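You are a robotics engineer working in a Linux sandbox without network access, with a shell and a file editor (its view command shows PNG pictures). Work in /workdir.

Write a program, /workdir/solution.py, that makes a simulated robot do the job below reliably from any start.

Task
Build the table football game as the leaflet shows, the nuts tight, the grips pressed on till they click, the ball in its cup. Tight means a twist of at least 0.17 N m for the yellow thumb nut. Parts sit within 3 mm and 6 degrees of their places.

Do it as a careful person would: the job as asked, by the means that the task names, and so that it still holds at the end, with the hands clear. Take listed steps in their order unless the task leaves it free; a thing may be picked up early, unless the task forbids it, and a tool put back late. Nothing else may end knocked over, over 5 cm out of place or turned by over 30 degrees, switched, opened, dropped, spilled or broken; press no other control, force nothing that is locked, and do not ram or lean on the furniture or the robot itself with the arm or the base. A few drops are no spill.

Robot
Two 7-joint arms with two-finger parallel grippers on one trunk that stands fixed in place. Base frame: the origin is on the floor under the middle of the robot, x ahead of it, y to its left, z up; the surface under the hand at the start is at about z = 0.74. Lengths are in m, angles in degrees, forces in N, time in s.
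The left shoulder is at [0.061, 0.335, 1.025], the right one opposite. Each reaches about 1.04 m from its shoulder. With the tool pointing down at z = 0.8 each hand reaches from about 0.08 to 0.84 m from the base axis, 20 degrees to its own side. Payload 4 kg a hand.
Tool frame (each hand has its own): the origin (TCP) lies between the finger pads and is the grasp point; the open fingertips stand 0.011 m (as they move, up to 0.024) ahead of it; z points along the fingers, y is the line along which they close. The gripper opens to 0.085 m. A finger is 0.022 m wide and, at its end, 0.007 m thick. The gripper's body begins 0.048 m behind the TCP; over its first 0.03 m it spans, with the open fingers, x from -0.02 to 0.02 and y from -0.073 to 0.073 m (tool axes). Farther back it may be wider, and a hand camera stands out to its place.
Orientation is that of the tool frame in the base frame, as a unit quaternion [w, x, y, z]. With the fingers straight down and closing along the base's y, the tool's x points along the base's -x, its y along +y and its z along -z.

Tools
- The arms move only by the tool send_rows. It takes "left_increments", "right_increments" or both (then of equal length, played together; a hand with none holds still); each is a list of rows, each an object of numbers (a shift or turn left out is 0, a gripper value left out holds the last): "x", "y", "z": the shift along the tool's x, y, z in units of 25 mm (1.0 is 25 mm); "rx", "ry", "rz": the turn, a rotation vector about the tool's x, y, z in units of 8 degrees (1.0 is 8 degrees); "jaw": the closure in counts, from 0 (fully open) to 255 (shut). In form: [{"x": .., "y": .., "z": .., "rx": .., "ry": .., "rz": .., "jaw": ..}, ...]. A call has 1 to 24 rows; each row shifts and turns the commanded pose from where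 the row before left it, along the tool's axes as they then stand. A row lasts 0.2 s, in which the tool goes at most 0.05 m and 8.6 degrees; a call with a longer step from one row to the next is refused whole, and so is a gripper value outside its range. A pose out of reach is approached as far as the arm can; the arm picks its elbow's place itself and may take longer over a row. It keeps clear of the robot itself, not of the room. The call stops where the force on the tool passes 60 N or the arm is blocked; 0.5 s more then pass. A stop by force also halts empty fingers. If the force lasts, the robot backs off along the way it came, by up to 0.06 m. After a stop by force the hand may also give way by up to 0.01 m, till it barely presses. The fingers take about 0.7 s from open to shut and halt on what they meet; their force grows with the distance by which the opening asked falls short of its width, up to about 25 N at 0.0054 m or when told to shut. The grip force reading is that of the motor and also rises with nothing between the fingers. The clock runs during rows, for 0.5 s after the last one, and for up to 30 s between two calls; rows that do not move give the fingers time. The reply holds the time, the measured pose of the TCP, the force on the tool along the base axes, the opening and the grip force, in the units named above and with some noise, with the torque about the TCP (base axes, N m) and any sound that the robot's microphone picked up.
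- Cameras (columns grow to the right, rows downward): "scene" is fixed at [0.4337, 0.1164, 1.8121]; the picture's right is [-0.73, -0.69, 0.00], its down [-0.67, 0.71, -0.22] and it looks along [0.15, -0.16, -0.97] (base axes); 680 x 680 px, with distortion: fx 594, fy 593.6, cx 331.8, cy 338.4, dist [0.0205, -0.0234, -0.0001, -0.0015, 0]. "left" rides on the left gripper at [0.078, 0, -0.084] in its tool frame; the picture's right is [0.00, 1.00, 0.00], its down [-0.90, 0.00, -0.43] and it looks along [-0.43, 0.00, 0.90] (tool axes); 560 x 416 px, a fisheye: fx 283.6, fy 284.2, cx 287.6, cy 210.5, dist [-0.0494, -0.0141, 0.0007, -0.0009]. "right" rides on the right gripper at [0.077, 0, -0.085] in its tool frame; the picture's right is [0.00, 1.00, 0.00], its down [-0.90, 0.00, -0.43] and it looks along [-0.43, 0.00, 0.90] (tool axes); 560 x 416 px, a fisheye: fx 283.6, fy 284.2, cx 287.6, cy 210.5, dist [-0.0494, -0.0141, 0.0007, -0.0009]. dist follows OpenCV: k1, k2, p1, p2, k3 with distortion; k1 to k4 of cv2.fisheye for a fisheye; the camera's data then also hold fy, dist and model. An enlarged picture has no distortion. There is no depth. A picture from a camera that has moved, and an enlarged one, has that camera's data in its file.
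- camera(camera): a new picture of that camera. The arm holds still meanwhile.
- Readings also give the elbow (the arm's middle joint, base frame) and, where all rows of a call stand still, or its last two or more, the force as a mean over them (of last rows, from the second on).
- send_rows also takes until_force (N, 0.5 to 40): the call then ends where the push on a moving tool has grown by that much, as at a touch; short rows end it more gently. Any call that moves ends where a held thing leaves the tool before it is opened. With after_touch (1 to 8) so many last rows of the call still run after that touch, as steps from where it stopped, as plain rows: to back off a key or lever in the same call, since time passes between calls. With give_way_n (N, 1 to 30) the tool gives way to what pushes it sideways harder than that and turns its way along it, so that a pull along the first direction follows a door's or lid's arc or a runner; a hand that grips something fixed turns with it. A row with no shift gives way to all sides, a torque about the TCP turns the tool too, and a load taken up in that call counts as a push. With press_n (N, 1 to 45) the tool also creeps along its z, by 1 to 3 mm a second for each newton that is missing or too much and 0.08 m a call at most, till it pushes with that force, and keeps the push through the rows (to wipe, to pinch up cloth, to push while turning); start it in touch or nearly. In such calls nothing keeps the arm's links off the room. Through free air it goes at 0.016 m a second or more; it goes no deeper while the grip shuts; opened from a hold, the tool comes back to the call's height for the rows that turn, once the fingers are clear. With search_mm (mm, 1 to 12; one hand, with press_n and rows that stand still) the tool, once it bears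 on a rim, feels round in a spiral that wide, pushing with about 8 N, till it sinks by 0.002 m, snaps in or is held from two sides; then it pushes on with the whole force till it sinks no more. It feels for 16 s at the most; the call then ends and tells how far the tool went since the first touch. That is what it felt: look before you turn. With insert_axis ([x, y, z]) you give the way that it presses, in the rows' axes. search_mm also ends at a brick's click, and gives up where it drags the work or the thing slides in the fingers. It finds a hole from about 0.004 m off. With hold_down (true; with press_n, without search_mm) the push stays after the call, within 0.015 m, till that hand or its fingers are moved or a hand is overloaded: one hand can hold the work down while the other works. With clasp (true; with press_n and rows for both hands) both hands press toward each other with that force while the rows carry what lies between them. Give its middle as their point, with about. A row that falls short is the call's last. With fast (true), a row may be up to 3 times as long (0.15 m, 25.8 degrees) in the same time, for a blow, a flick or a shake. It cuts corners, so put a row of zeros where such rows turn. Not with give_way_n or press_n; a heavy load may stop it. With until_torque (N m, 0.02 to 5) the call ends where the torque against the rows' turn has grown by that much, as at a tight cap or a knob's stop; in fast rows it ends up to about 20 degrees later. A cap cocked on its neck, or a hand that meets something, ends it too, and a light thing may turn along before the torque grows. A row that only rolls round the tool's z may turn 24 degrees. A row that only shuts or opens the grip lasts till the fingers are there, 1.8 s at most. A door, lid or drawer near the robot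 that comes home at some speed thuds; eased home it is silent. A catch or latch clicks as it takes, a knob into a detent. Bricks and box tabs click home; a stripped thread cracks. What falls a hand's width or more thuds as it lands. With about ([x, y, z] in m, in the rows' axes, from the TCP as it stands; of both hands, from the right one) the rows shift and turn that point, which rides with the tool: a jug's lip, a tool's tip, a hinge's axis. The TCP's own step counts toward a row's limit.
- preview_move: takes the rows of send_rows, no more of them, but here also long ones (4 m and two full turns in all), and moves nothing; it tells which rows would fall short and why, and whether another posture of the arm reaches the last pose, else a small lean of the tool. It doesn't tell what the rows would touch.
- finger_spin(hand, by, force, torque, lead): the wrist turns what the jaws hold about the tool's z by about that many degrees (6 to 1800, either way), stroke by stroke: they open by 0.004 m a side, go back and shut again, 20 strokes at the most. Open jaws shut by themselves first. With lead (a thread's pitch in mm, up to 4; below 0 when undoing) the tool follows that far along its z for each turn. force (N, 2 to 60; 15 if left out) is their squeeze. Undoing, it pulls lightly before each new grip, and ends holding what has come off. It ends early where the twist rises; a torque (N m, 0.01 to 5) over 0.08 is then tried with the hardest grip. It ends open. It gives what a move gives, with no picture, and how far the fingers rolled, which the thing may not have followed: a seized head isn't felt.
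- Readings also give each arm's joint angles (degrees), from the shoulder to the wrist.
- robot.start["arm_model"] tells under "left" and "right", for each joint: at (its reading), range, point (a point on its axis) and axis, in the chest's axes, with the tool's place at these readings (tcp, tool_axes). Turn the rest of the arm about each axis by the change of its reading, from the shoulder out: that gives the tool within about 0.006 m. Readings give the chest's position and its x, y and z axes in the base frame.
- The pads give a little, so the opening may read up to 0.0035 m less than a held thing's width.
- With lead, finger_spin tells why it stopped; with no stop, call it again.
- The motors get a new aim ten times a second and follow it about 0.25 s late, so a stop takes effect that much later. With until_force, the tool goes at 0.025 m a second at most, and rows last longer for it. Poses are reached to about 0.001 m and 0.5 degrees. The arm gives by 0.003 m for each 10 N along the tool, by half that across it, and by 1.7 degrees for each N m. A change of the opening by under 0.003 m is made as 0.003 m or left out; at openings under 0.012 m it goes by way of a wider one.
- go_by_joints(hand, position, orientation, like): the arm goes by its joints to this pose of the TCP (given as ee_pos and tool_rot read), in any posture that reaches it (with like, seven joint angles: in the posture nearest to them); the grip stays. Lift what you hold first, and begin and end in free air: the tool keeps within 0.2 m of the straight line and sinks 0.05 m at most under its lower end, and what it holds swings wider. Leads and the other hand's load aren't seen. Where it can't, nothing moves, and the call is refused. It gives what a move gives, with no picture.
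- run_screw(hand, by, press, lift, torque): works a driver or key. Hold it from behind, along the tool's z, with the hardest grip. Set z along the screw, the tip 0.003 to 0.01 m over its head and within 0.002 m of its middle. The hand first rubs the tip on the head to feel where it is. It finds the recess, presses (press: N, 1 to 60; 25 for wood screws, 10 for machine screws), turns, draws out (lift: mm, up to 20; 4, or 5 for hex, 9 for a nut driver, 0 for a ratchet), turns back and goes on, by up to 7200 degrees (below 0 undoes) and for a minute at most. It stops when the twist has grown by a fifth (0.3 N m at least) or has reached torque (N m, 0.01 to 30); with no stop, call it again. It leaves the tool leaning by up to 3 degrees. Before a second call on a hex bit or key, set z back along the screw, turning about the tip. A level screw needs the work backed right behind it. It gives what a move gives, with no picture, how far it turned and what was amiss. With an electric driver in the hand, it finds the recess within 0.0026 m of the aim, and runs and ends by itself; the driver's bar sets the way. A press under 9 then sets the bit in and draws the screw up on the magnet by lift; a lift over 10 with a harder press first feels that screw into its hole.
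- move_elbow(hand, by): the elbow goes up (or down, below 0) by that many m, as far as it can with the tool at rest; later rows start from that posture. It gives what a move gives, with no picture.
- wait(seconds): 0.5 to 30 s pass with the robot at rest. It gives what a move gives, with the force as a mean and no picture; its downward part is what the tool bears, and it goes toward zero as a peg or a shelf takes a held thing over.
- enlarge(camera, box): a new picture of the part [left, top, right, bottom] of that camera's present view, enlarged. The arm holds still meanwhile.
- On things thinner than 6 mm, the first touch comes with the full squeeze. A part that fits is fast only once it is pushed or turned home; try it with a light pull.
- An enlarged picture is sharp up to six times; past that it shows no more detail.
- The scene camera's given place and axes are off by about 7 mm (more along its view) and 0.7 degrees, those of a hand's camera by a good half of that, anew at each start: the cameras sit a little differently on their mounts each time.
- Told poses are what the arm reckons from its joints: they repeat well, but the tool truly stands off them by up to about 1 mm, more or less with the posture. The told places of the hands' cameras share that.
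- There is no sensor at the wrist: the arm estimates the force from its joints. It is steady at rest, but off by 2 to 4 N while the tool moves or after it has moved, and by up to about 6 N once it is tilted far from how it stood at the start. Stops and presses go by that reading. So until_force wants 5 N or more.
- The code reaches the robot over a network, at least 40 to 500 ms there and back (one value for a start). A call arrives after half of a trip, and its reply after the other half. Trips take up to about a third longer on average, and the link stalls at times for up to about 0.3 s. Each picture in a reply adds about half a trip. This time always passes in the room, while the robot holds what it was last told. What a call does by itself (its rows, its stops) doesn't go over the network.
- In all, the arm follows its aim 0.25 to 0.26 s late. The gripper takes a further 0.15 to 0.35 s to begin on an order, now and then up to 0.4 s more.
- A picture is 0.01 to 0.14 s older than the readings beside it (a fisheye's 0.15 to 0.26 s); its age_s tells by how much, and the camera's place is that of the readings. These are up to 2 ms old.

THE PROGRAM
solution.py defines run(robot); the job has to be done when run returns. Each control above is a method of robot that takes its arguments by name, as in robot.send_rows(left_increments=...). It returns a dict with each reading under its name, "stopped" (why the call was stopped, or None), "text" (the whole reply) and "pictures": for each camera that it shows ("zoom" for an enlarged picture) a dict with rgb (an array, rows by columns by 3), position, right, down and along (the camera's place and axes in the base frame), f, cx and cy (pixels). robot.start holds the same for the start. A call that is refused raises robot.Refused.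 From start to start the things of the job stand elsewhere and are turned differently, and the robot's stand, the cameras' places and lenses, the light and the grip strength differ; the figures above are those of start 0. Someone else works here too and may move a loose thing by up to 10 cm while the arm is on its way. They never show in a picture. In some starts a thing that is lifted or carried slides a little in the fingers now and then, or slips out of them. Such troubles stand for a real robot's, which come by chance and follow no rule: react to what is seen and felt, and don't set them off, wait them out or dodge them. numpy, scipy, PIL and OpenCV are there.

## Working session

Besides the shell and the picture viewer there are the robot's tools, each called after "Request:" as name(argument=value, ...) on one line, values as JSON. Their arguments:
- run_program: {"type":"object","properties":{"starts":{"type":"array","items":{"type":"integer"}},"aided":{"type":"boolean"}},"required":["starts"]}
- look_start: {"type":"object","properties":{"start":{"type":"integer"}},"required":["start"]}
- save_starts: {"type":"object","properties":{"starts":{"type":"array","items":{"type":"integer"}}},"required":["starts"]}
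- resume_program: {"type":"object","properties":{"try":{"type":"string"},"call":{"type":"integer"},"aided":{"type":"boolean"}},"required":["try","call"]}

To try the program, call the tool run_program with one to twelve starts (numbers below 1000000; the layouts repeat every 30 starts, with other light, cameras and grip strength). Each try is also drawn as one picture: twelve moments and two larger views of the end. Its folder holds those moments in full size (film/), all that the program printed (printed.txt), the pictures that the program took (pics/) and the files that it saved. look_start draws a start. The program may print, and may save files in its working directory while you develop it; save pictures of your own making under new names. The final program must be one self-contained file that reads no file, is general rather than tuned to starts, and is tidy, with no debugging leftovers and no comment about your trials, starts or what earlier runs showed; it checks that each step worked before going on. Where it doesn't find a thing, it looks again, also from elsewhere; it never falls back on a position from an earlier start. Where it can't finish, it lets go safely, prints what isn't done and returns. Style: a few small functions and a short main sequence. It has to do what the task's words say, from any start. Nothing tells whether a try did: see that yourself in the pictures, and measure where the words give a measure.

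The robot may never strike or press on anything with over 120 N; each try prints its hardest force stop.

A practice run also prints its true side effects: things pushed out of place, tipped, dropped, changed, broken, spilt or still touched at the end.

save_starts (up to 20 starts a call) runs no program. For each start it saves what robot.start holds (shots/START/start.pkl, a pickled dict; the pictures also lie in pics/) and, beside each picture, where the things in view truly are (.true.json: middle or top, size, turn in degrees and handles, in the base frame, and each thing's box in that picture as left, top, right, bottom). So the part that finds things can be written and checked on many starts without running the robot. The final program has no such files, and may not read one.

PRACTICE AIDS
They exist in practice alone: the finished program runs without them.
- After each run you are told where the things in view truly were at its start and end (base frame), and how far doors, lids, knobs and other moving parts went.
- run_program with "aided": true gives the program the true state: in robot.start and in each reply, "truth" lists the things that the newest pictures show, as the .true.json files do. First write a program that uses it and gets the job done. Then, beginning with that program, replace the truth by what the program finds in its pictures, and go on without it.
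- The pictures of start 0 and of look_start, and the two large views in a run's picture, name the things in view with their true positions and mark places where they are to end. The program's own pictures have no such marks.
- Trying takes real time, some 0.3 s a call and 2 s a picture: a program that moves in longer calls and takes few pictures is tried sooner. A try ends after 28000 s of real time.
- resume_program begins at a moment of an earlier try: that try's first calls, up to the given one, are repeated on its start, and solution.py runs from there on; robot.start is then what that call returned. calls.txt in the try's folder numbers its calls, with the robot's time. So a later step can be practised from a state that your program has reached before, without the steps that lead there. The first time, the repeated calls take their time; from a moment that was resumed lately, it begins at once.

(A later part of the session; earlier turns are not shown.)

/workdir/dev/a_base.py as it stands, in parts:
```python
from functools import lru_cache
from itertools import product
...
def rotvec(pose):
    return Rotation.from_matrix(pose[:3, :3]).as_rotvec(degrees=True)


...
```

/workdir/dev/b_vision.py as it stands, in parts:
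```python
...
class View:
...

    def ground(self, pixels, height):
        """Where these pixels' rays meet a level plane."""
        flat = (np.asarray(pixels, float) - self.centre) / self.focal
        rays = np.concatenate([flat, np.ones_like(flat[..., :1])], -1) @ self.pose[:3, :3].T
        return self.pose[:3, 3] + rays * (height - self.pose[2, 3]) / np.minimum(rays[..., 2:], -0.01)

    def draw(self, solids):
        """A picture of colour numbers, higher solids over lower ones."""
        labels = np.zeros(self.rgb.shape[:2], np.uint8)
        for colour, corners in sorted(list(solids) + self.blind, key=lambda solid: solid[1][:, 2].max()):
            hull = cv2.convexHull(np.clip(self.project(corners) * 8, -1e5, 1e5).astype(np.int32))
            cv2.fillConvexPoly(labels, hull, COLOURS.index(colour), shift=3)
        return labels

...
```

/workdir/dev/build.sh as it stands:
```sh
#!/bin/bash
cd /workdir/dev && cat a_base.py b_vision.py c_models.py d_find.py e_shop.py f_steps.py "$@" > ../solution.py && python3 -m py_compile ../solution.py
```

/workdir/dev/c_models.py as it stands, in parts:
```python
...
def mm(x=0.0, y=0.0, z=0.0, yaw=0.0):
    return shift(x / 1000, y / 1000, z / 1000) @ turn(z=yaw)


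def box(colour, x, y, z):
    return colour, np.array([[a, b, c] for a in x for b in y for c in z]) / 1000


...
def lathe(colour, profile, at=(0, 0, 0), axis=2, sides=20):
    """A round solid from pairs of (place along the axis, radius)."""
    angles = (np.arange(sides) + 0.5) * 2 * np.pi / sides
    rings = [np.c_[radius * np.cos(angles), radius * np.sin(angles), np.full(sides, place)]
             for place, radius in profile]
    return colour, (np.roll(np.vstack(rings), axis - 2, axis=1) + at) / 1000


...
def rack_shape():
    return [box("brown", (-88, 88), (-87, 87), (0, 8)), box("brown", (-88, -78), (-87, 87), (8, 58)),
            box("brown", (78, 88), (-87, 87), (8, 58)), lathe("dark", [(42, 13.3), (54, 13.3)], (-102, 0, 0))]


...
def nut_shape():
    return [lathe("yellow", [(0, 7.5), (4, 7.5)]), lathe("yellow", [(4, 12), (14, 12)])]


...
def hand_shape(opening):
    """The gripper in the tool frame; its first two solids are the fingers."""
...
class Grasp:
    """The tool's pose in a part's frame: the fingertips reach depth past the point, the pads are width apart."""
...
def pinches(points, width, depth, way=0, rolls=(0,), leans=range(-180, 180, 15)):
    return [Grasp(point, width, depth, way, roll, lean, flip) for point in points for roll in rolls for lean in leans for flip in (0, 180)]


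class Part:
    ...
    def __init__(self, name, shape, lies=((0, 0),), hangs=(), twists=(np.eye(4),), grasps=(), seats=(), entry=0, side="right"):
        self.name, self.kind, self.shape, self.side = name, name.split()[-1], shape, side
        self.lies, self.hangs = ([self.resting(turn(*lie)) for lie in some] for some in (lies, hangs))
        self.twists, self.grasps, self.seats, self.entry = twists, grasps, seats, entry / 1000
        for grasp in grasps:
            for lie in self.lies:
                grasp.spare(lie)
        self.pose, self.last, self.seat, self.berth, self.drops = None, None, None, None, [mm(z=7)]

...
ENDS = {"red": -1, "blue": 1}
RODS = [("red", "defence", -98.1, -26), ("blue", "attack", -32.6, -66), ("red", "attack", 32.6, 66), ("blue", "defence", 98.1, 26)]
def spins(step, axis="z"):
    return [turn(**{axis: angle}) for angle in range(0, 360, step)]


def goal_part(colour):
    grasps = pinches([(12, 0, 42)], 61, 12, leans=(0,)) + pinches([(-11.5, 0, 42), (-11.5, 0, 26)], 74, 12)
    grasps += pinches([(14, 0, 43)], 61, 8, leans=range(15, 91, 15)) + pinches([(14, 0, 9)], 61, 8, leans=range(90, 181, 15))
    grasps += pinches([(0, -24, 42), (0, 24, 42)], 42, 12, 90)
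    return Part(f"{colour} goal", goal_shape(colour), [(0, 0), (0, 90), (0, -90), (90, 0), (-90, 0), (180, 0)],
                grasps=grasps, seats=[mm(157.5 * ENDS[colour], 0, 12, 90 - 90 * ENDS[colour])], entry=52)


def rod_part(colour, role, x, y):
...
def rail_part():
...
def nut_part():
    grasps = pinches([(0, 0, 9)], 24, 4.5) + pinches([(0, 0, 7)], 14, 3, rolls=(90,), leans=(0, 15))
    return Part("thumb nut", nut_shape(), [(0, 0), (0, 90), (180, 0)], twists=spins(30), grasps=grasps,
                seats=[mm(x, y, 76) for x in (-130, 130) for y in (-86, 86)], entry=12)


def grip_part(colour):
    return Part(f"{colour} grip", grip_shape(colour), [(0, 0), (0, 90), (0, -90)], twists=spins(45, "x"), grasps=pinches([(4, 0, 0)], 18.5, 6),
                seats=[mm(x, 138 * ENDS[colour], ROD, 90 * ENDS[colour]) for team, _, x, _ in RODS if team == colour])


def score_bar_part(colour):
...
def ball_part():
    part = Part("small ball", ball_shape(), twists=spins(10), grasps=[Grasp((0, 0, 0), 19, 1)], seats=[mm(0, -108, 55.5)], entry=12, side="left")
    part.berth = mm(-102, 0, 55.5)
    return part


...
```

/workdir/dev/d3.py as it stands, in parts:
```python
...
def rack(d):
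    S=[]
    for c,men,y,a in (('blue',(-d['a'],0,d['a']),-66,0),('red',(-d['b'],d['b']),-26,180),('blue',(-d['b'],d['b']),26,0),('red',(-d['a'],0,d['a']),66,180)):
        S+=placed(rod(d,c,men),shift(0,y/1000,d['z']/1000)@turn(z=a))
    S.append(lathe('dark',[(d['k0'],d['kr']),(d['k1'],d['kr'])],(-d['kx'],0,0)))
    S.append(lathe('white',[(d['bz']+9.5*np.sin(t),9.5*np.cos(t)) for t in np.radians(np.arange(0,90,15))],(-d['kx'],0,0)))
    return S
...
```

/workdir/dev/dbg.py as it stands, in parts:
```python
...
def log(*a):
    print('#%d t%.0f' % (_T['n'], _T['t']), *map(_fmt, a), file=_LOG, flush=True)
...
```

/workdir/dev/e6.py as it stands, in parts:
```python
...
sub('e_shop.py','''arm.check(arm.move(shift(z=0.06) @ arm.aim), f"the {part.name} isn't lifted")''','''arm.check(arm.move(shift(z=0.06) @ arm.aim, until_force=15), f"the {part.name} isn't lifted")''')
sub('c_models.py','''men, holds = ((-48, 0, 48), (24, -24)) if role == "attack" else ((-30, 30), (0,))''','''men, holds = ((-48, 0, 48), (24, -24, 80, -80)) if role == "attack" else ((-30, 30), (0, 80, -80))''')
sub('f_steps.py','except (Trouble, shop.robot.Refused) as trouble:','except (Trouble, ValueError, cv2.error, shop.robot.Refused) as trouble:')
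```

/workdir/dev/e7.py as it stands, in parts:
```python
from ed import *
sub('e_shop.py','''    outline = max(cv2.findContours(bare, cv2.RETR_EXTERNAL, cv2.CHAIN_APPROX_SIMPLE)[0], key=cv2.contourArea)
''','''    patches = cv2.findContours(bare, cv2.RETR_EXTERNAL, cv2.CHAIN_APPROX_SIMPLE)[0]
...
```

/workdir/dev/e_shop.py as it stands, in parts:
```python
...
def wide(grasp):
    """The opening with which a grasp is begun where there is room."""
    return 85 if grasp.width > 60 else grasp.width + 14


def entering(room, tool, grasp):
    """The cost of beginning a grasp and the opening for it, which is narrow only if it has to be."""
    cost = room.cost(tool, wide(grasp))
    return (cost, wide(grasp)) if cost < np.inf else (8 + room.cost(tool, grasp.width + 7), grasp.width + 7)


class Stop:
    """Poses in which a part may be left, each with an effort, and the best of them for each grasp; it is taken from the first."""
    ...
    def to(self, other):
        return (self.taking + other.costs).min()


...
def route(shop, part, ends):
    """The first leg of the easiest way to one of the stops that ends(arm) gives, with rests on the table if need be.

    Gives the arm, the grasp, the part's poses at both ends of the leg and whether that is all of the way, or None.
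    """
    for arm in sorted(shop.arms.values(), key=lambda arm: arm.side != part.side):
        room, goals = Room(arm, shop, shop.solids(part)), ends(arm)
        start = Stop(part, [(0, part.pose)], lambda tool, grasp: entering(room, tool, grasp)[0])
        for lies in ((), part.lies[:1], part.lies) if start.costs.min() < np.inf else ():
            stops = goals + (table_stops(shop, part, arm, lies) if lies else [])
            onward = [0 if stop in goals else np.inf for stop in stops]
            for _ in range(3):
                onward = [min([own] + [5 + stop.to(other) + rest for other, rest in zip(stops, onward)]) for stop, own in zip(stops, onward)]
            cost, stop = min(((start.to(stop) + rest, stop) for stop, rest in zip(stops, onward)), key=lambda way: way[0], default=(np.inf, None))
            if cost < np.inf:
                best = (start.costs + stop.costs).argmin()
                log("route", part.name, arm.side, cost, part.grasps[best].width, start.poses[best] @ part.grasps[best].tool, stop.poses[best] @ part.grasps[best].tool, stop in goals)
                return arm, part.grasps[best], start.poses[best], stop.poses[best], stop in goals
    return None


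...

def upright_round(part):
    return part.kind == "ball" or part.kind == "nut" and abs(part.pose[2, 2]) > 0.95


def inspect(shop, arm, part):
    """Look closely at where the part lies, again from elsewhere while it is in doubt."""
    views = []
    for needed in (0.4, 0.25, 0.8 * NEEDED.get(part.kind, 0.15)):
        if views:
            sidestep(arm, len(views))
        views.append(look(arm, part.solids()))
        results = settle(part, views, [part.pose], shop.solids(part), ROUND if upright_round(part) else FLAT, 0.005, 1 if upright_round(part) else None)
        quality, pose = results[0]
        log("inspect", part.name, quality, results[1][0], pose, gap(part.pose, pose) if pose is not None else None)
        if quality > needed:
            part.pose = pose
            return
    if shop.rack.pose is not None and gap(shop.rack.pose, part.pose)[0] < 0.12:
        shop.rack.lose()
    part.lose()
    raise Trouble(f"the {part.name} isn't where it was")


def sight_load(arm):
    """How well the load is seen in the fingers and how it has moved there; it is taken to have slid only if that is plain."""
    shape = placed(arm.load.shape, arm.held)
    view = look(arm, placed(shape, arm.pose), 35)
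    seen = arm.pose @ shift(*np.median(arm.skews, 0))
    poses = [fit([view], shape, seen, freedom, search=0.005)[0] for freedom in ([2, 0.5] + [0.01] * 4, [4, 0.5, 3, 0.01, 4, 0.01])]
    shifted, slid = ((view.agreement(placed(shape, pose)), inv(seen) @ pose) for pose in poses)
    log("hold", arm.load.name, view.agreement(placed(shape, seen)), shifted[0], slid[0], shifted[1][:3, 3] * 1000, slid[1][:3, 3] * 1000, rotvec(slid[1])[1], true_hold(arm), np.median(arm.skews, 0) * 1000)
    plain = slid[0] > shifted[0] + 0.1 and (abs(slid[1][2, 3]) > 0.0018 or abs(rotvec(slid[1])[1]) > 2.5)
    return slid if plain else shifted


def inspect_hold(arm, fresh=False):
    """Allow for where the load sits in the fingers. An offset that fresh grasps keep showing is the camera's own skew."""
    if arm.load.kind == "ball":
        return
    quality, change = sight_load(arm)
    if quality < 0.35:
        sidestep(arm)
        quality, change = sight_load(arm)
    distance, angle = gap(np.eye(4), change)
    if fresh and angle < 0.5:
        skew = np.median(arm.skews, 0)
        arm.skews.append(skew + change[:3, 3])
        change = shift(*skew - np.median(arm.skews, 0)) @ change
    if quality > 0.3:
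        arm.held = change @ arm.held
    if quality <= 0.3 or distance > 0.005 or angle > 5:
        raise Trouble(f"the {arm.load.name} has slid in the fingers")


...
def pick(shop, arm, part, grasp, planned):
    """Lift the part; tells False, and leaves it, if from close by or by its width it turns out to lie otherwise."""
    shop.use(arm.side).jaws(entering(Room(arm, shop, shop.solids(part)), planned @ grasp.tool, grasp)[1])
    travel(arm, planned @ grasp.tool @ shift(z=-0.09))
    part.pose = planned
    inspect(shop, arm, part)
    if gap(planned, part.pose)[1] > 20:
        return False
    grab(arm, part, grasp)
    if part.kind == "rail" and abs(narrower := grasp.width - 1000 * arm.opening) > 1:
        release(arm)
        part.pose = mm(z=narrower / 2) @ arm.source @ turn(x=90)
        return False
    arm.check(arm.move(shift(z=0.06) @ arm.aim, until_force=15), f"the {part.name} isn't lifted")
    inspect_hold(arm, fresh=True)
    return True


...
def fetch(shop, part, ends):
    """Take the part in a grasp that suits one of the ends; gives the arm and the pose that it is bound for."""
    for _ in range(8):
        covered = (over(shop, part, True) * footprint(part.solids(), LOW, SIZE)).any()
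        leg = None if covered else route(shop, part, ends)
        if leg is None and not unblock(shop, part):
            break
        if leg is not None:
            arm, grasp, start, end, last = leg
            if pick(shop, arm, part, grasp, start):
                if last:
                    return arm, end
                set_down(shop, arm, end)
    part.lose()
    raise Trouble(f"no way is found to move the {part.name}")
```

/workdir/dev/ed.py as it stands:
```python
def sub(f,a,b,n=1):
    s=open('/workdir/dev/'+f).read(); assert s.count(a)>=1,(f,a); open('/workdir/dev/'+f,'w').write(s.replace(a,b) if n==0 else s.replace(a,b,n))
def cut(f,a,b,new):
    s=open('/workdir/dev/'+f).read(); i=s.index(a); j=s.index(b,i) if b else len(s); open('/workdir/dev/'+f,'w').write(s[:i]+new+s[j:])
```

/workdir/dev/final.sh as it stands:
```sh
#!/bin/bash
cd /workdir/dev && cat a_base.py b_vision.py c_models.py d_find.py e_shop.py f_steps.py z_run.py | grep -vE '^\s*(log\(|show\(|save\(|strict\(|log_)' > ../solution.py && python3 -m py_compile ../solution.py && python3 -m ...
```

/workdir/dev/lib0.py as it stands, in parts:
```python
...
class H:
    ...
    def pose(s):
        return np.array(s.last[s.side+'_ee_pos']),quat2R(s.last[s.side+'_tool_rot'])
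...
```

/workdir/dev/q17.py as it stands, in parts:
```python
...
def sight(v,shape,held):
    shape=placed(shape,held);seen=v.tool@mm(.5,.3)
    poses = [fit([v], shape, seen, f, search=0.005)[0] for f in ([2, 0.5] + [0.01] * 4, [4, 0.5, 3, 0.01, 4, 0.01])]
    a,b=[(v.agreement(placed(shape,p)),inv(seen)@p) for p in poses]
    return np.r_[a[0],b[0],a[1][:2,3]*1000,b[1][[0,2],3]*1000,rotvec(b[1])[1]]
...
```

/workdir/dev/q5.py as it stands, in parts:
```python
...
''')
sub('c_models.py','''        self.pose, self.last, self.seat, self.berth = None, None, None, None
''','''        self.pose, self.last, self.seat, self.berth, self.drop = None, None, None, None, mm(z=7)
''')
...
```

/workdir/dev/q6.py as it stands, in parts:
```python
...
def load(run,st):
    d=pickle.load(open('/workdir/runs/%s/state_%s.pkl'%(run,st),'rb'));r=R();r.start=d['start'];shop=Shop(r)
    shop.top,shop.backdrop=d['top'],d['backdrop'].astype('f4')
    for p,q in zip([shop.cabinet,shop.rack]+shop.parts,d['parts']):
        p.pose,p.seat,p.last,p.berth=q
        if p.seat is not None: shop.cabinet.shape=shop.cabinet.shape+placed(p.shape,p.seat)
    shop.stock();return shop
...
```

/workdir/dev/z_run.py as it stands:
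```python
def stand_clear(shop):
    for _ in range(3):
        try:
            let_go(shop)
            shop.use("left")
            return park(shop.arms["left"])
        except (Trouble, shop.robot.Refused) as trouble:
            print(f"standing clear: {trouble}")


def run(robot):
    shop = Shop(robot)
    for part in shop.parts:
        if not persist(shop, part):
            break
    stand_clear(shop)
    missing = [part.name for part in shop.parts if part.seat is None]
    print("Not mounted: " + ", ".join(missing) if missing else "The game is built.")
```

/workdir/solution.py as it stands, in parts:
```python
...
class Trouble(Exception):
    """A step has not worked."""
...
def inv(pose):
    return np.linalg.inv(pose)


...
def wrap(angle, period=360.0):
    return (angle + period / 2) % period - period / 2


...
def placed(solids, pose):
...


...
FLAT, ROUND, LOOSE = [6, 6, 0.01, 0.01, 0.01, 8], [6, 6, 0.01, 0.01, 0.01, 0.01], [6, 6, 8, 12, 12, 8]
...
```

```bash
cd /workdir/dev; cat ed.py; cat mk6.sh; python3 - <<'E'
from ed import *
sub('c_models.py','lathe("yellow", [(4, 12), (14, 12)])','lathe("yellow", [(4, 11), (5, 12), (15, 12), (16, 11)])')
sub('c_models.py','pinches([(0, 0, 9)], 24, 4.5) + pinches([(0, 0, 7)], 14, 3, rolls=(90,), leans=(0, 15))','pinches([(0, 0, 10)], 24, 5.5) + pinches([(0, 0, 8)], 16, 3, rolls=(90,), leans=(0, 15))')
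sub('c_models.py','self.pose, self.last, self.seat, self.berth, self.drops = None, None, None, None, [mm(z=7)]','self.pose, self.last, self.seat, self.berth = None, None, None, None\n        self.drops, self.tried = [mm(z=7)], []')
sub('e_shop.py','lambda tool, grasp: entering(room, tool, grasp)[0])','lambda tool, grasp: entering(room, tool, grasp)[0] + 2 * max(0, part.tried.count(grasp) - 1))')
sub('e_shop.py','''def inspect_hold(arm, fresh=False):
    """Allow for where the load sits in the fingers. An offset that fresh grasps keep showing is the camera's own skew."""''','''def inspect_hold(arm, fresh=False, limit=5):
    """Allow for where the load sits in the fingers, up to so many mm and degrees.

    An offset that fresh grasps keep showing is the camera's own skew.
    """''')
sub('e_shop.py','distance > 0.005 or angle > 5:\n        raise Trouble(f"the {arm.load.name} has slid','1000 * distance > limit or angle > limit:\n        raise Trouble(f"the {arm.load.name} has slid')
sub('e_shop.py','''isn't lifted")
    inspect_hold(arm, fresh=True)
''','''isn't lifted")
''')
sub('e_shop.py','''            if pick(shop, arm, part, grasp, start):
''','''            part.tried.append(grasp)
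            if pick(shop, arm, part, grasp, start):
                inspect_hold(arm, fresh=True, limit=5 if last else 12)
''')
E
cat > q19.py <<'E'
exec(open('/workdir/dev/q17.py').read().split("for name,sh in dict")[0])
for v in v724:
    print(sight(v,nut_shape(),inv(Grasp((0,0,10),24,5.5,lean=45).tool)))
E
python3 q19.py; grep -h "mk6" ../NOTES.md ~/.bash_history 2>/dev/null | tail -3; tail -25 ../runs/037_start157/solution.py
```

```text
def sub(f,a,b,n=1):
    s=open('/workdir/dev/'+f).read(); assert s.count(a)>=1,(f,a); open('/workdir/dev/'+f,'w').write(s.replace(a,b) if n==0 else s.replace(a,b,n))
def cut(f,a,b,new):
    s=open('/workdir/dev/'+f).read(); i=s.index(a); j=s.index(b,i) if b else len(s); open('/workdir/dev/'+f,'w').write(s[:i]+new+s[j:])
#!/bin/bash
# mk6.sh RUN STATE CALL PART x y [count]
cat > /workdir/dev/x6.py <<E
MAXT=6
def run(robot):
    shop=restore(robot,'$1/state_$2.pkl');_T['n']=$3
    p=shop.parts[$4];p.pose,p.last,p.berth=None,mm($5,$6,850),None;shop.stock()
    for i,p in list(enumerate(shop.parts))[$4:$4+${7:-1}]:
        if not persist(shop,p): return
        save(shop,str(i))
    log('DONE')
E
/workdir/dev/build.sh dbg.py x6.py
[ 0.53  0.74  2.28  1.76 -3.84  9.92  2.35]
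[ 0.58  0.75  2.74  1.48 -3.13  9.53  2.3 ]
[ 0.56  0.71  3.03  1.22 -2.73  9.46  2.25]
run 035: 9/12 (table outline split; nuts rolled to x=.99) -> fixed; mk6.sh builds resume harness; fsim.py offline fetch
        cv2.imwrite('f/%d_%d.jpg' % (_T['n'], k), im, [1, 92])
    return out
np.set_printoptions(suppress=True, precision=2, linewidth=200)
def strict(t):
    _T['troubles'] = _T.get('troubles', 0) + 1
    if _T['troubles'] > MAXT: raise SystemExit(0)
MAXT = 6
def true_hold(arm):
    tr = _T.get('truth')
    if not tr: return ''
    tr = tr['things'] if isinstance(tr, dict) else tr
    p = arm.pose @ arm.held
    pts = np.vstack([c for _, c in placed(arm.load.shape, p)]); mid = (pts.min(0) + pts.max(0)) / 2
    c = [t for t in tr if arm.load.kind in t['name'] and 'centre' in t]
    if not c: return 'no truth'
    t = min(c, key=lambda t: np.linalg.norm(np.array(t['centre']) - mid))
    return 'TRUE %s %s' % (_fmt(1000 * (np.array(t['centre']) - mid) @ arm.pose[:3, :3]), {k: v for k, v in t.items() if k not in ('name', 'centre', 'box', 'size', 'handles', 'foot_top_z')})
MAXT=6
def run(robot):
    shop=restore(robot,'035_start157/state_10.pkl');_T['n']=596
    p=shop.parts[11];p.pose,p.last,p.berth=None,mm(600,-420,850),None;shop.stock()
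    for i,p in list(enumerate(shop.parts))[11:11+1]:
        if not persist(shop,p): return
        save(shop,str(i))
    log('DONE')
```

```bash
cd /workdir/dev; cat > q20.py <<'E'
import re,glob,numpy as np
n=0
for d in sorted(glob.glob('/workdir/runs/0[23]*_*')):
    if int(d.split('/')[-1][:3])<29: continue
    for l in open(d+'/log.txt'):
        m=re.match(r'#(\d+) t\d+ hold (.*?) ([\d.]+) ([\d.]+) ([\d.]+) \[(.*?)\] \[(.*?)\] (\S+)',l)
        if m:
            n+=1
            a,b=float(m.group(4)),float(m.group(5));s=np.array(m.group(7).split(),float);r=float(m.group(8))
            if b>a+.1 and (abs(s[2])>1.8 or abs(r)>2.5): print(d[-12:],m.group(1),m.group(2),a,b,s,r,'KEEP' if b>a+.1+.015*np.linalg.norm(s) else 'reject')
print(n)
E
python3 q20.py
```

```text
029_start100 517 thumb nut 0.8336 0.9537 [ 0.54  0.08 -2.48] 0.6627 reject
029_start100 712 blue grip 0.6772 0.9557 [ 1.53 -0.14 -1.59] -3.615 KEEP
029_start102 255 blue goal 0.7778 0.9219 [0.49 0.57 2.19] -1.791 KEEP
029_start102 676 red grip 0.6772 0.7839 [ 1.1   0.47 -3.26] 3.447 reject
029_start103 239 blue goal 0.6961 0.938 [ 1.16 -0.01  0.41] -3.358 KEEP
029_start103 477 thumb nut 0.7078 0.9068 [-0.65 -0.15 -4.91] 5.682 KEEP
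029_start109 808 blue grip 0.6921 0.9882 [ 0.37 -0.03 -2.23] -0.4912 KEEP
/029_start64 396 blue goal 0.8059 0.9942 [-0.4   0.1   1.05] 3.371 KEEP
/029_start64 688 thumb nut 0.8138 0.9192 [-0.37  0.15 -2.56] 2.98 reject
/029_start66 595 thumb nut 0.5745 0.9454 [ 0.19  0.1  -5.45] 3.208 KEEP
/029_start66 681 thumb nut 0.7298 0.9395 [-0.2   0.1  -4.48] 3.914 KEEP
030_start120 166 red goal 0.8491 0.9668 [-1.74 -0.44  1.87] 4.257 reject
030_start120 664 blue grip 0.6113 0.8661 [ 0.63  0.28 -1.85] -0.3656 KEEP
030_start121 198 red goal 0.7186 0.9654 [-0.54  0.39  2.7 ] 4.439 KEEP
030_start127 261 blue goal 0.5337 0.9742 [-2.05  0.34  4.97] 5.68 KEEP
030_start128 302 blue goal 0.8024 0.9487 [ 1.12 -0.16 -0.64] -2.632 KEEP
030_start128 522 thumb nut 0.6641 0.8987 [ 2.08 -0.01 -2.22] -2.999 KEEP
032_start136 238 blue goal 0.7384 0.9316 [-0.81  0.22  2.59] 2.646 KEEP
032_start136 742 blue grip 0.5538 0.7455 [-4.35 -0.05  1.04] 10.68 KEEP
032_start136 920 blue grip 0.4133 0.9994 [-5.24 -0.   -0.73] 15.53 KEEP
032_start136 985 blue grip 0.4032 0.9996 [-5.4   0.01  0.02] 15.7 KEEP
032_start143 209 blue goal 0.557 0.9968 [1.18 0.04 2.01] 1.692 KEEP
032_start143 493 thumb nut 0.6459 0.7786 [ 2.61  0.01 -2.77] -3.732 reject
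032_start143 523 thumb nut 0.6678 0.8292 [ 2.35  0.03 -2.53] -1.978 KEEP
032_start143 663 red grip 0.8088 0.9604 [ 0.78 -0.23 -2.22] 1.693 KEEP
032_start146 201 red goal 0.6059 0.9064 [ 1.51  0.22 -0.07] -3.963 KEEP
032_start147 493 red defence rod 0.3274 0.4574 [ 0.36 -0.51 -0.96] -2.613 KEEP
032_start147 844 thumb nut 0.5047 0.87 [ 0.52 -0.08 -4.64] 1.058 KEEP
032_start147 883 thumb nut 0.5904 0.9296 [ 0.47 -0.24 -4.65] 1.796 KEEP
035_start150 174 red goal 0.7076 0.9645 [-0.56  0.37  2.47] 3.969 KEEP
035_start151 201 red goal 0.7237 0.9612 [-0.9   0.34  2.47] 4.292 KEEP
035_start153 745 red score bar 0.4939 0.5951 [ 0.03  0.07 -0.13] -7.958 reject
035_start154 272 red goal 0.7096 0.8544 [-0.29 -0.3   2.32] -1.165 KEEP
035_start157 590 thumb nut 0.6872 0.8647 [ 1.6   0.17 -2.43] -2.511 KEEP
035_start158 565 red grip 0.7147 0.9904 [ 1.47 -0.3  -2.23] -1.891 KEEP
035_start158 692 blue grip 0.6266 0.9903 [ 1.91  0.02 -2.55] -2.883 KEEP
035_start160 527 red grip 0.828 0.9997 [ 0.87 -0.1  -1.85] -0.127 KEEP
035_start160 648 blue grip 0.7696 0.9055 [ 0.86  0.09 -2.06] 0.8191 KEEP
036_start154 581 thumb nut 0.6926 0.8411 [ 2.09  0.52 -2.02] -3.572 KEEP
036_start154 598 thumb nut 0.5482 0.7456 [ 2.51  1.28 -2.88] 0.6729 KEEP
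037_start157 724 thumb nut 0.7005 0.8975 [-3.96  0.44  7.63] 4.02 reject
037_start157 771 thumb nut 0.7115 0.8986 [-3.83  0.39  7.31] 4.245 reject
037_start157 819 thumb nut 0.7074 0.8562 [-2.17  0.59  4.89] 5.452 reject
037_start157 863 thumb nut 0.7 0.8743 [-4.14  0.35  7.6 ] 4.518 reject
037_start157 907 thumb nut 0.7029 0.8979 [-3.64  0.41  7.86] 4.373 reject
1790
```

```bash
cd /workdir/dev; python3 - <<'E'
from ed import *
sub('e_shop.py','''    plain = slid[0] > shifted[0] + 0.1 and (abs(slid[1][2, 3]) > 0.0018 or abs(rotvec(slid[1])[1]) > 2.5)
''','''    sunk, tipped = abs(slid[1][2, 3]), abs(rotvec(slid[1])[1])
    plain = slid[0] > shifted[0] + 0.1 + (sunk / 0.02) ** 2 and (sunk > 0.0018 or tipped > 2.5)
''')
E
./mk6.sh 035_start157 10 596 11 600 -420
```

```text
(no output)
```

Request:
resume_program(try="035_start157", call=596)

```text
start 157: the program ran to its end; ended at 2223 s after 85 calls; force stops 0; side effects: none; picture: runs/038_start157/film.png
truly, at the start (base frame, m): football cabinet middle [0.723, 0.069, 0.784], turned -100.0 degrees; red defence rod middle [0.663, 0.334, 0.783], turned -90.0 degrees; blue attack rod middle [0.686, 0.294, 0.783], turned 90.0 degrees; red attack rod middle [0.663, 0.426, 0.783], turned -90.0 degrees; blue defence rod middle [0.686, 0.386, 0.783], turned 90.0 degrees; red goal middle [0.718, -0.386, 0.766], turned -46.0 degrees; red score bar middle [0.495, -0.196, 0.757], turned 6.0 degrees; top rail middle [0.466, 0.062, 0.746], turned 87.0 degrees; blue goal middle [0.587, -0.461, 0.766], turned 24.0 degrees; blue score bar middle [0.535, -0.143, 0.757], turned 4.0 degrees; top rail middle [0.528, 0.113, 0.746], turned -93.0 degrees; small ball middle [0.573, 0.36, 0.795],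 turned -90.0 degrees; red rod grip middle [0.788, -0.286, 0.749], turned -109.0 degrees; blue rod grip middle [0.658, -0.289, 0.749], turned 71.0 degrees; red rod grip middle [0.565, -0.304, 0.749], turned -104.0 degrees; blue rod grip middle [0.469, -0.305, 0.749], turned 81.0 degrees
truly, at the end (base frame, m): football cabinet middle [0.497, -0.054, 0.784], turned -90.0 degrees; red defence rod middle [0.501, 0.044, 0.786], turned -90.0 degrees; blue attack rod middle [0.525, -0.022, 0.786], turned 90.0 degrees; red attack rod middle [0.501, -0.087, 0.786], turned -90.0 degrees; blue defence rod middle [0.523, -0.153, 0.786], turned 90.0 degrees; red goal middle [0.513, 0.103, 0.778], turned 90.0 degrees; red score bar middle [0.487, -0.529, 0.757], turned -129.0 degrees; top rail middle [0.426, -0.053, 0.81], turned 89.0 degrees; blue goal middle [0.51, -0.212, 0.778], turned -90.0 degrees; blue score bar middle [0.487, -0.457, 0.757], turned -130.0 degrees; top rail middle [0.598, -0.055, 0.81], turned 90.0 degrees; small ball middle [0.573, 0.36, 0.795], turned -90.0 degrees; red rod grip middle [0.788, -0.286, 0.749], turned -109.0 degrees; blue rod grip middle [0.658, -0.289, 0.749], turned 71.0 degrees; red rod grip middle [0.565, -0.304, 0.749], turned -104.0 degrees; blue rod grip middle [0.469, -0.305, 0.749], turned 81.0 degrees
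thumb nut: the thumb nut isn't found
```

```bash
cd /workdir; cut -c1-200 runs/038_start157/log.txt | grep -vE "review|cabinet|spin|locate" | sed -n 1,60p
```

```text
#596 t0 TROUBLE the thumb nut isn't found
#598 t1837 SOUND heard: thud
#626 t1887 route thumb nut right 20.39 24 [583.9 -408.2 766.7 y118.0 s30.0] [579.2 -401.5 761.9 y-62.0 s60.0] False
#629 t1921 inspect thumb nut 0.4524 0 [589.2 -417.0 756.0 y-62.0] (0.0006104,3.821e-05)
#634 t1931 grasp thumb nut 0.0249 24
#636 t1934 hold thumb nut 0.5051 0.7251 0.8205 [-0.96  0.01  0.  ] [-2.5   0.21  3.31] -1.084  [ 0.27  1.05 -0.  ]
#639 t1946 set down r [579.4 -402.3 762.4 y-62.2 s59.9] off [0. 0. 0.] F [ 1.6  0.7 -2.4] T [-0.49, -0.04, -0.08] o 0.0241 24.6 J [  27   61    6  108   87   54 -168] stopped in row 3 (right hand): th
#641 t1949 route thumb nut right 10.59 24 [594.6 -430.3 767.8 y-62.0 s30.0] [584.5 -394.0 761.9 y-92.0 s60.0] False
#644 t1964 inspect thumb nut 0.493 0.4873 [583.0 -410.3 751.9 y-62.2 s90.0] (0.001406,0.2617)
#648 t1973 grasp thumb nut 0.0241 24
#650 t1976 hold thumb nut 0.6523 0.698 0.572 [ 0.22  0.15 -0.  ] [-4.44 -0.38  6.  ] 3.804  [ 0.21  1.06 -0.  ]
#653 t1985 set down r [585.3 -393.1 761.2 y-92.2 s60.0] off [0.3 0.2 0.5] F [ 1.7  3.3 -0.1] T [-0.56, 0.17, 0.17] o 0.0241 25.2 J [  21   69    1   76   54   77 -147] None
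#655 t1988 route thumb nut right 0.68 24 [584.0 -410.0 768.4 y-2.0] [598.6 74.5 844.4 y-30.5] True
#659 t1996 inspect thumb nut 0.2889 0 [583.8 -408.5 740.0 y178.0] (0.001467,4.386e-06)
#661 t1998 inspect thumb nut 0.3464 0 [584.1 -408.4 740.0 y178.0] (0.00162,1.541e-05)
#664 t2006 grasp thumb nut 0.0241 24
#666 t2009 hold thumb nut 0.7843 0.9146 0.9391 [0.41 0.3  0.  ] [-0.35  0.22  1.01] -0.08851  [ 0.27  1.07 -0.  ]
#671 t2017 hold thumb nut 0.905 0.9057 0.905 [ 0.08 -0.23 -0.  ] [ 0.1  -0.09  0.37] -0.8256  [ 0.28  1.1  -0.  ]
#674 t2022 feel 0 5.986 [0.72 0.24 5.99] [ 1.1 -2.3  1. ] 
#676 t2025 feel 1 -0.1144 [ 0.12 -0.46 -0.11] [ 0.1 -1.6  4.4] 
#677 t2087 KEYS ['stopped', 'text', 'time_s', 'chest position', 'chest axes', 'fingers rolled', 'strokes', 'pictures']
#679 t2220 rolled 2170 the twist at the wrist rose to the torque asked for
#681 t2223 STATE 11
#681 t2223 DONE
```

```bash
cd /workdir/dev
cat > lint.py <<'E'
import ast,builtins,re,symtable
src=open('/workdir/solution.py').read();t=ast.parse(src)
top=symtable.symtable(src,'s','exec');G={s.get_name() for s in top.get_symbols() if s.is_assigned() or s.is_imported() or s.is_namespace()}
used=set()
def walk(tb):
    for s in tb.get_symbols():
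        if s.is_referenced() and (s.is_global() or tb is top):
            used.add(s.get_name())
            if s.get_name() not in G and not hasattr(builtins,s.get_name()): print('UNDEFINED',s.get_name(),tb.get_name())
    for c in tb.get_children(): walk(c)
walk(top);print('unused globals',G-used)
attrs={n.attr for n in ast.walk(t) if isinstance(n,ast.Attribute) and isinstance(n.ctx,ast.Load)}
print('unused attrs',{n.attr for n in ast.walk(t) if isinstance(n,ast.Attribute) and isinstance(n.ctx,ast.Store)}-attrs)
print('unused methods',{f.name for c in t.body if isinstance(c,ast.ClassDef) for f in c.body if isinstance(f,ast.FunctionDef)}-attrs)
for f in ast.walk(t):
    if isinstance(f,ast.FunctionDef):
        st={n.id for n in ast.walk(f) if isinstance(n,ast.Name) and isinstance(n.ctx,ast.Store)}|{a.arg for a in f.args.args};ld={n.id for n in ast.walk(f) if isinstance(n,ast.Name) and isinstance(n.ctx,ast.Load)}
        if st-ld-{'_','self'}: print('unused local',f.name,st-ld-{'_'})
        if f.end_lineno-f.lineno>26: print('long',f.name,f.end_lineno-f.lineno+1)
print('long lines',[(i+1,len(l)) for i,l in enumerate(src.split('\n')) if len(l)>140])
print('comments',[l for l in src.split('\n') if '#' in l and '-----' not in l])
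E
./final.sh; python3 lint.py
```

```text
1685 ../solution.py
unused globals {'run'}
unused attrs set()
unused methods {'ground', '__init__'}
long fit 36
long slide_out 29
long drag 31
unused local matches {'score'}
long lines [(621, 143), (636, 145), (643, 147), (802, 141), (1067, 153), (1093, 141), (1094, 146), (1114, 152)]
comments []
```

```bash
cd /workdir/dev; python3 - <<'E'
from ed import *
s=open('b_vision.py').read();i=s.index('    def ground');j=s.index('    def draw');g=s[i:j]
cut('b_vision.py','    def ground','    def draw','')
open('lib.py','a').write('\n'+'\n'.join(l[4:] for l in g.split('\n'))+'View.ground=ground\n')
sub('a_base.py','from functools import lru_cache','''"""Builds the table football game: goals, rods, rails, thumb nuts, grips, score bars, ball.

Every part is found by fitting its shape to pictures from the hands' cameras. The cabinet is first
pulled to where both hands reach it. Each step is checked by sight, touch or sound; after a mishap
the hands let go, the table is looked over and the step is begun again. Lengths are in m, unless
mm are named, and angles in degrees.
"""
from functools import lru_cache''')
sub('z_run.py','def stand_clear','\n\ndef stand_clear')
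E
./final.sh; python3 lint.py; awk 'length>135{print FILENAME": "$0}' [a-f]_*.py | grep -v "log("
```

```text
1688 ../solution.py
unused globals {'run'}
unused attrs set()
unused methods {'__init__'}
long fit 36
long slide_out 29
long drag 31
unused local matches {'score'}
long lines [(622, 143), (637, 145), (644, 147), (803, 141), (1068, 153), (1094, 141), (1095, 146), (1115, 152)]
comments []
c_models.py:     solids = hand_shape(opening) + [box("hidden", (40, 100), (-25, 25), (-110, -70)), lathe("hidden", [(-300, 48), (-78, 48)], sides=8)]
c_models.py:     return [Grasp(point, width, depth, way, roll, lean, flip) for point in points for roll in rolls for lean in leans for flip in (0, 180)]
c_models.py:     return Part(f"{colour} grip", grip_shape(colour), [(0, 0), (0, 90), (0, -90)], twists=spins(45, "x"), grasps=pinches([(4, 0, 0)], 18.5, 6),
c_models.py:     part = Part("small ball", ball_shape(), twists=spins(10), grasps=[Grasp((0, 0, 0), 19, 1)], seats=[mm(0, -108, 55.5)], entry=12, side="left")
c_models.py:     return ([goal_part(colour) for colour in ENDS] + [rod_part(*row) for row in RODS] + [rail_part(), rail_part()] + [nut_part() for _ in range(4)]
e_shop.py:         self.rack.shape = rack_shape() + [solid for part in self.parts if part.berth is not None for solid in placed(part.shape, part.berth)]
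e_shop.py:         score = np.where(near & (around > 0.012), around - 0.04 * distance - 2e-5 * abs(wrap(yaw - lying, 180 if part.kind == "rail" else 360)), -np.inf)
e_shop.py:     return [Stop(part, [(effort + 0.1 * rank, spot @ way @ lie) for effort, way in ways], lambda tool, grasp: room.cost(tool, wide(grasp)))
e_shop.py:         start = Stop(part, [(0, part.pose)], lambda tool, grasp: entering(room, tool, grasp)[0] + 2 * max(0, part.tried.count(grasp) - 1))
e_shop.py:                 onward = [min([own] + [5 + stop.to(other) + rest for other, rest in zip(stops, onward)]) for stop, own in zip(stops, onward)]
e_shop.py:             cost, stop = min(((start.to(stop) + rest, stop) for stop, rest in zip(stops, onward)), key=lambda way: way[0], default=(np.inf, None))
e_shop.py:         results = settle(part, views, [part.pose], shop.solids(part), ROUND if upright_round(part) else FLAT, 0.005, 1 if upright_round(part) else None)
```

```bash
cd /workdir/dev; python3 - <<'E'
from ed import *
sub('c_models.py','''    solids = hand_shape(opening) + [box("hidden", (40, 100), (-25, 25), (-110, -70)), lathe("hidden", [(-300, 48), (-78, 48)], sides=8)]
''','''    camera, wrist = box("hidden", (40, 100), (-25, 25), (-110, -70)), lathe("hidden", [(-300, 48), (-78, 48)], sides=8)
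    solids = hand_shape(opening) + [camera, wrist]
''')
sub('c_models.py','''for point in points for roll in rolls for lean in leans for flip in (0, 180)]''','''for point, roll, lean, flip in product(points, rolls, leans, (0, 180))]''')
sub('c_models.py','''twists=spins(45, "x"), grasps=pinches([(4, 0, 0)], 18.5, 6),
''','''twists=spins(45, "x"),
                grasps=pinches([(4, 0, 0)], 18.5, 6),
''')
sub('c_models.py','''grasps=[Grasp((0, 0, 0), 19, 1)], seats=[mm(0, -108, 55.5)]''','''grasps=[Grasp((0, 0, 0), 19, 1)],
                seats=[mm(0, -108, 55.5)]''')
sub('c_models.py','''    return ([goal_part(colour) for colour in ENDS] + [rod_part(*row) for row in RODS] + [rail_part(), rail_part()] + [nut_part() for _ in range(4)]
            + [grip_part(colour) for colour in ENDS for _ in range(2)] + [score_bar_part(colour) for colour in ENDS] + [ball_part()])''',
'''    return ([goal_part(colour) for colour in ENDS]
            + [rod_part(*row) for row in RODS]
            + [rail_part() for _ in range(2)]
            + [nut_part() for _ in range(4)]
            + [grip_part(colour) for colour in ENDS for _ in range(2)]
            + [score_bar_part(colour) for colour in ENDS]
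            + [ball_part()])''')
sub('e_shop.py','''        self.rack.shape = rack_shape() + [solid for part in self.parts if part.berth is not None for solid in placed(part.shape, part.berth)]''',
'''        inside = [part for part in self.parts if part.berth is not None]
        self.rack.shape = rack_shape() + [solid for part in inside for solid in placed(part.shape, part.berth)]''')
sub('e_shop.py','''        score = np.where(near & (around > 0.012), around - 0.04 * distance - 2e-5 * abs(wrap(yaw - lying, 180 if part.kind == "rail" else 360)), -np.inf)''',
'''        turned = abs(wrap(yaw - lying, 180 if part.kind == "rail" else 360))
        score = np.where(near & (around > 0.012), around - 0.04 * distance - 2e-5 * turned, -np.inf)''')
sub('e_shop.py','''    return [Stop(part, [(effort + 0.1 * rank, spot @ way @ lie) for effort, way in ways], lambda tool, grasp: room.cost(tool, wide(grasp)))
            for lie in lies''','''    return [Stop(part, [(effort + 0.1 * rank, spot @ way @ lie) for effort, way in ways],
                 lambda tool, grasp: room.cost(tool, wide(grasp)))
            for lie in lies''')
sub('e_shop.py','''        start = Stop(part, [(0, part.pose)], lambda tool, grasp: entering''','''        start = Stop(part, [(0, part.pose)],
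                     lambda tool, grasp: entering''')
sub('e_shop.py','''                onward = [min([own] + [5 + stop.to(other) + rest for other, rest in zip(stops, onward)]) for stop, own in zip(stops, onward)]
            cost, stop = min(((start.to(stop) + rest, stop) for stop, rest in zip(stops, onward)), key=lambda way: way[0], default=(np.inf, None))''',
'''                onward = [min([own] + [5 + stop.to(other) + rest for other, rest in zip(stops, onward)])
                          for stop, own in zip(stops, onward)]
            ways = [(start.to(stop) + rest, stop) for stop, rest in zip(stops, onward)]
            cost, stop = min(ways, key=lambda way: way[0], default=(np.inf, None))''')
sub('e_shop.py','''def upright_round(part):
    return part.kind == "ball" or part.kind == "nut" and abs(part.pose[2, 2]) > 0.95


''','')
sub('e_shop.py','''    views = []
    for needed in''','''    views, circular = [], part.kind == "ball" or part.kind == "nut" and abs(part.pose[2, 2]) > 0.95
    for needed in''')
sub('e_shop.py','ROUND if upright_round(part) else FLAT, 0.005, 1 if upright_round(part) else None)','ROUND if circular else FLAT, 0.005, 1 if circular else None)')
E
./final.sh; python3 lint.py; cp ../solution.py final_a.py
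```

```text
1698 ../solution.py
unused globals {'run'}
unused attrs set()
unused methods {'__init__'}
long fit 36
long slide_out 29
long drag 31
unused local matches {'score'}
long lines []
comments []
```

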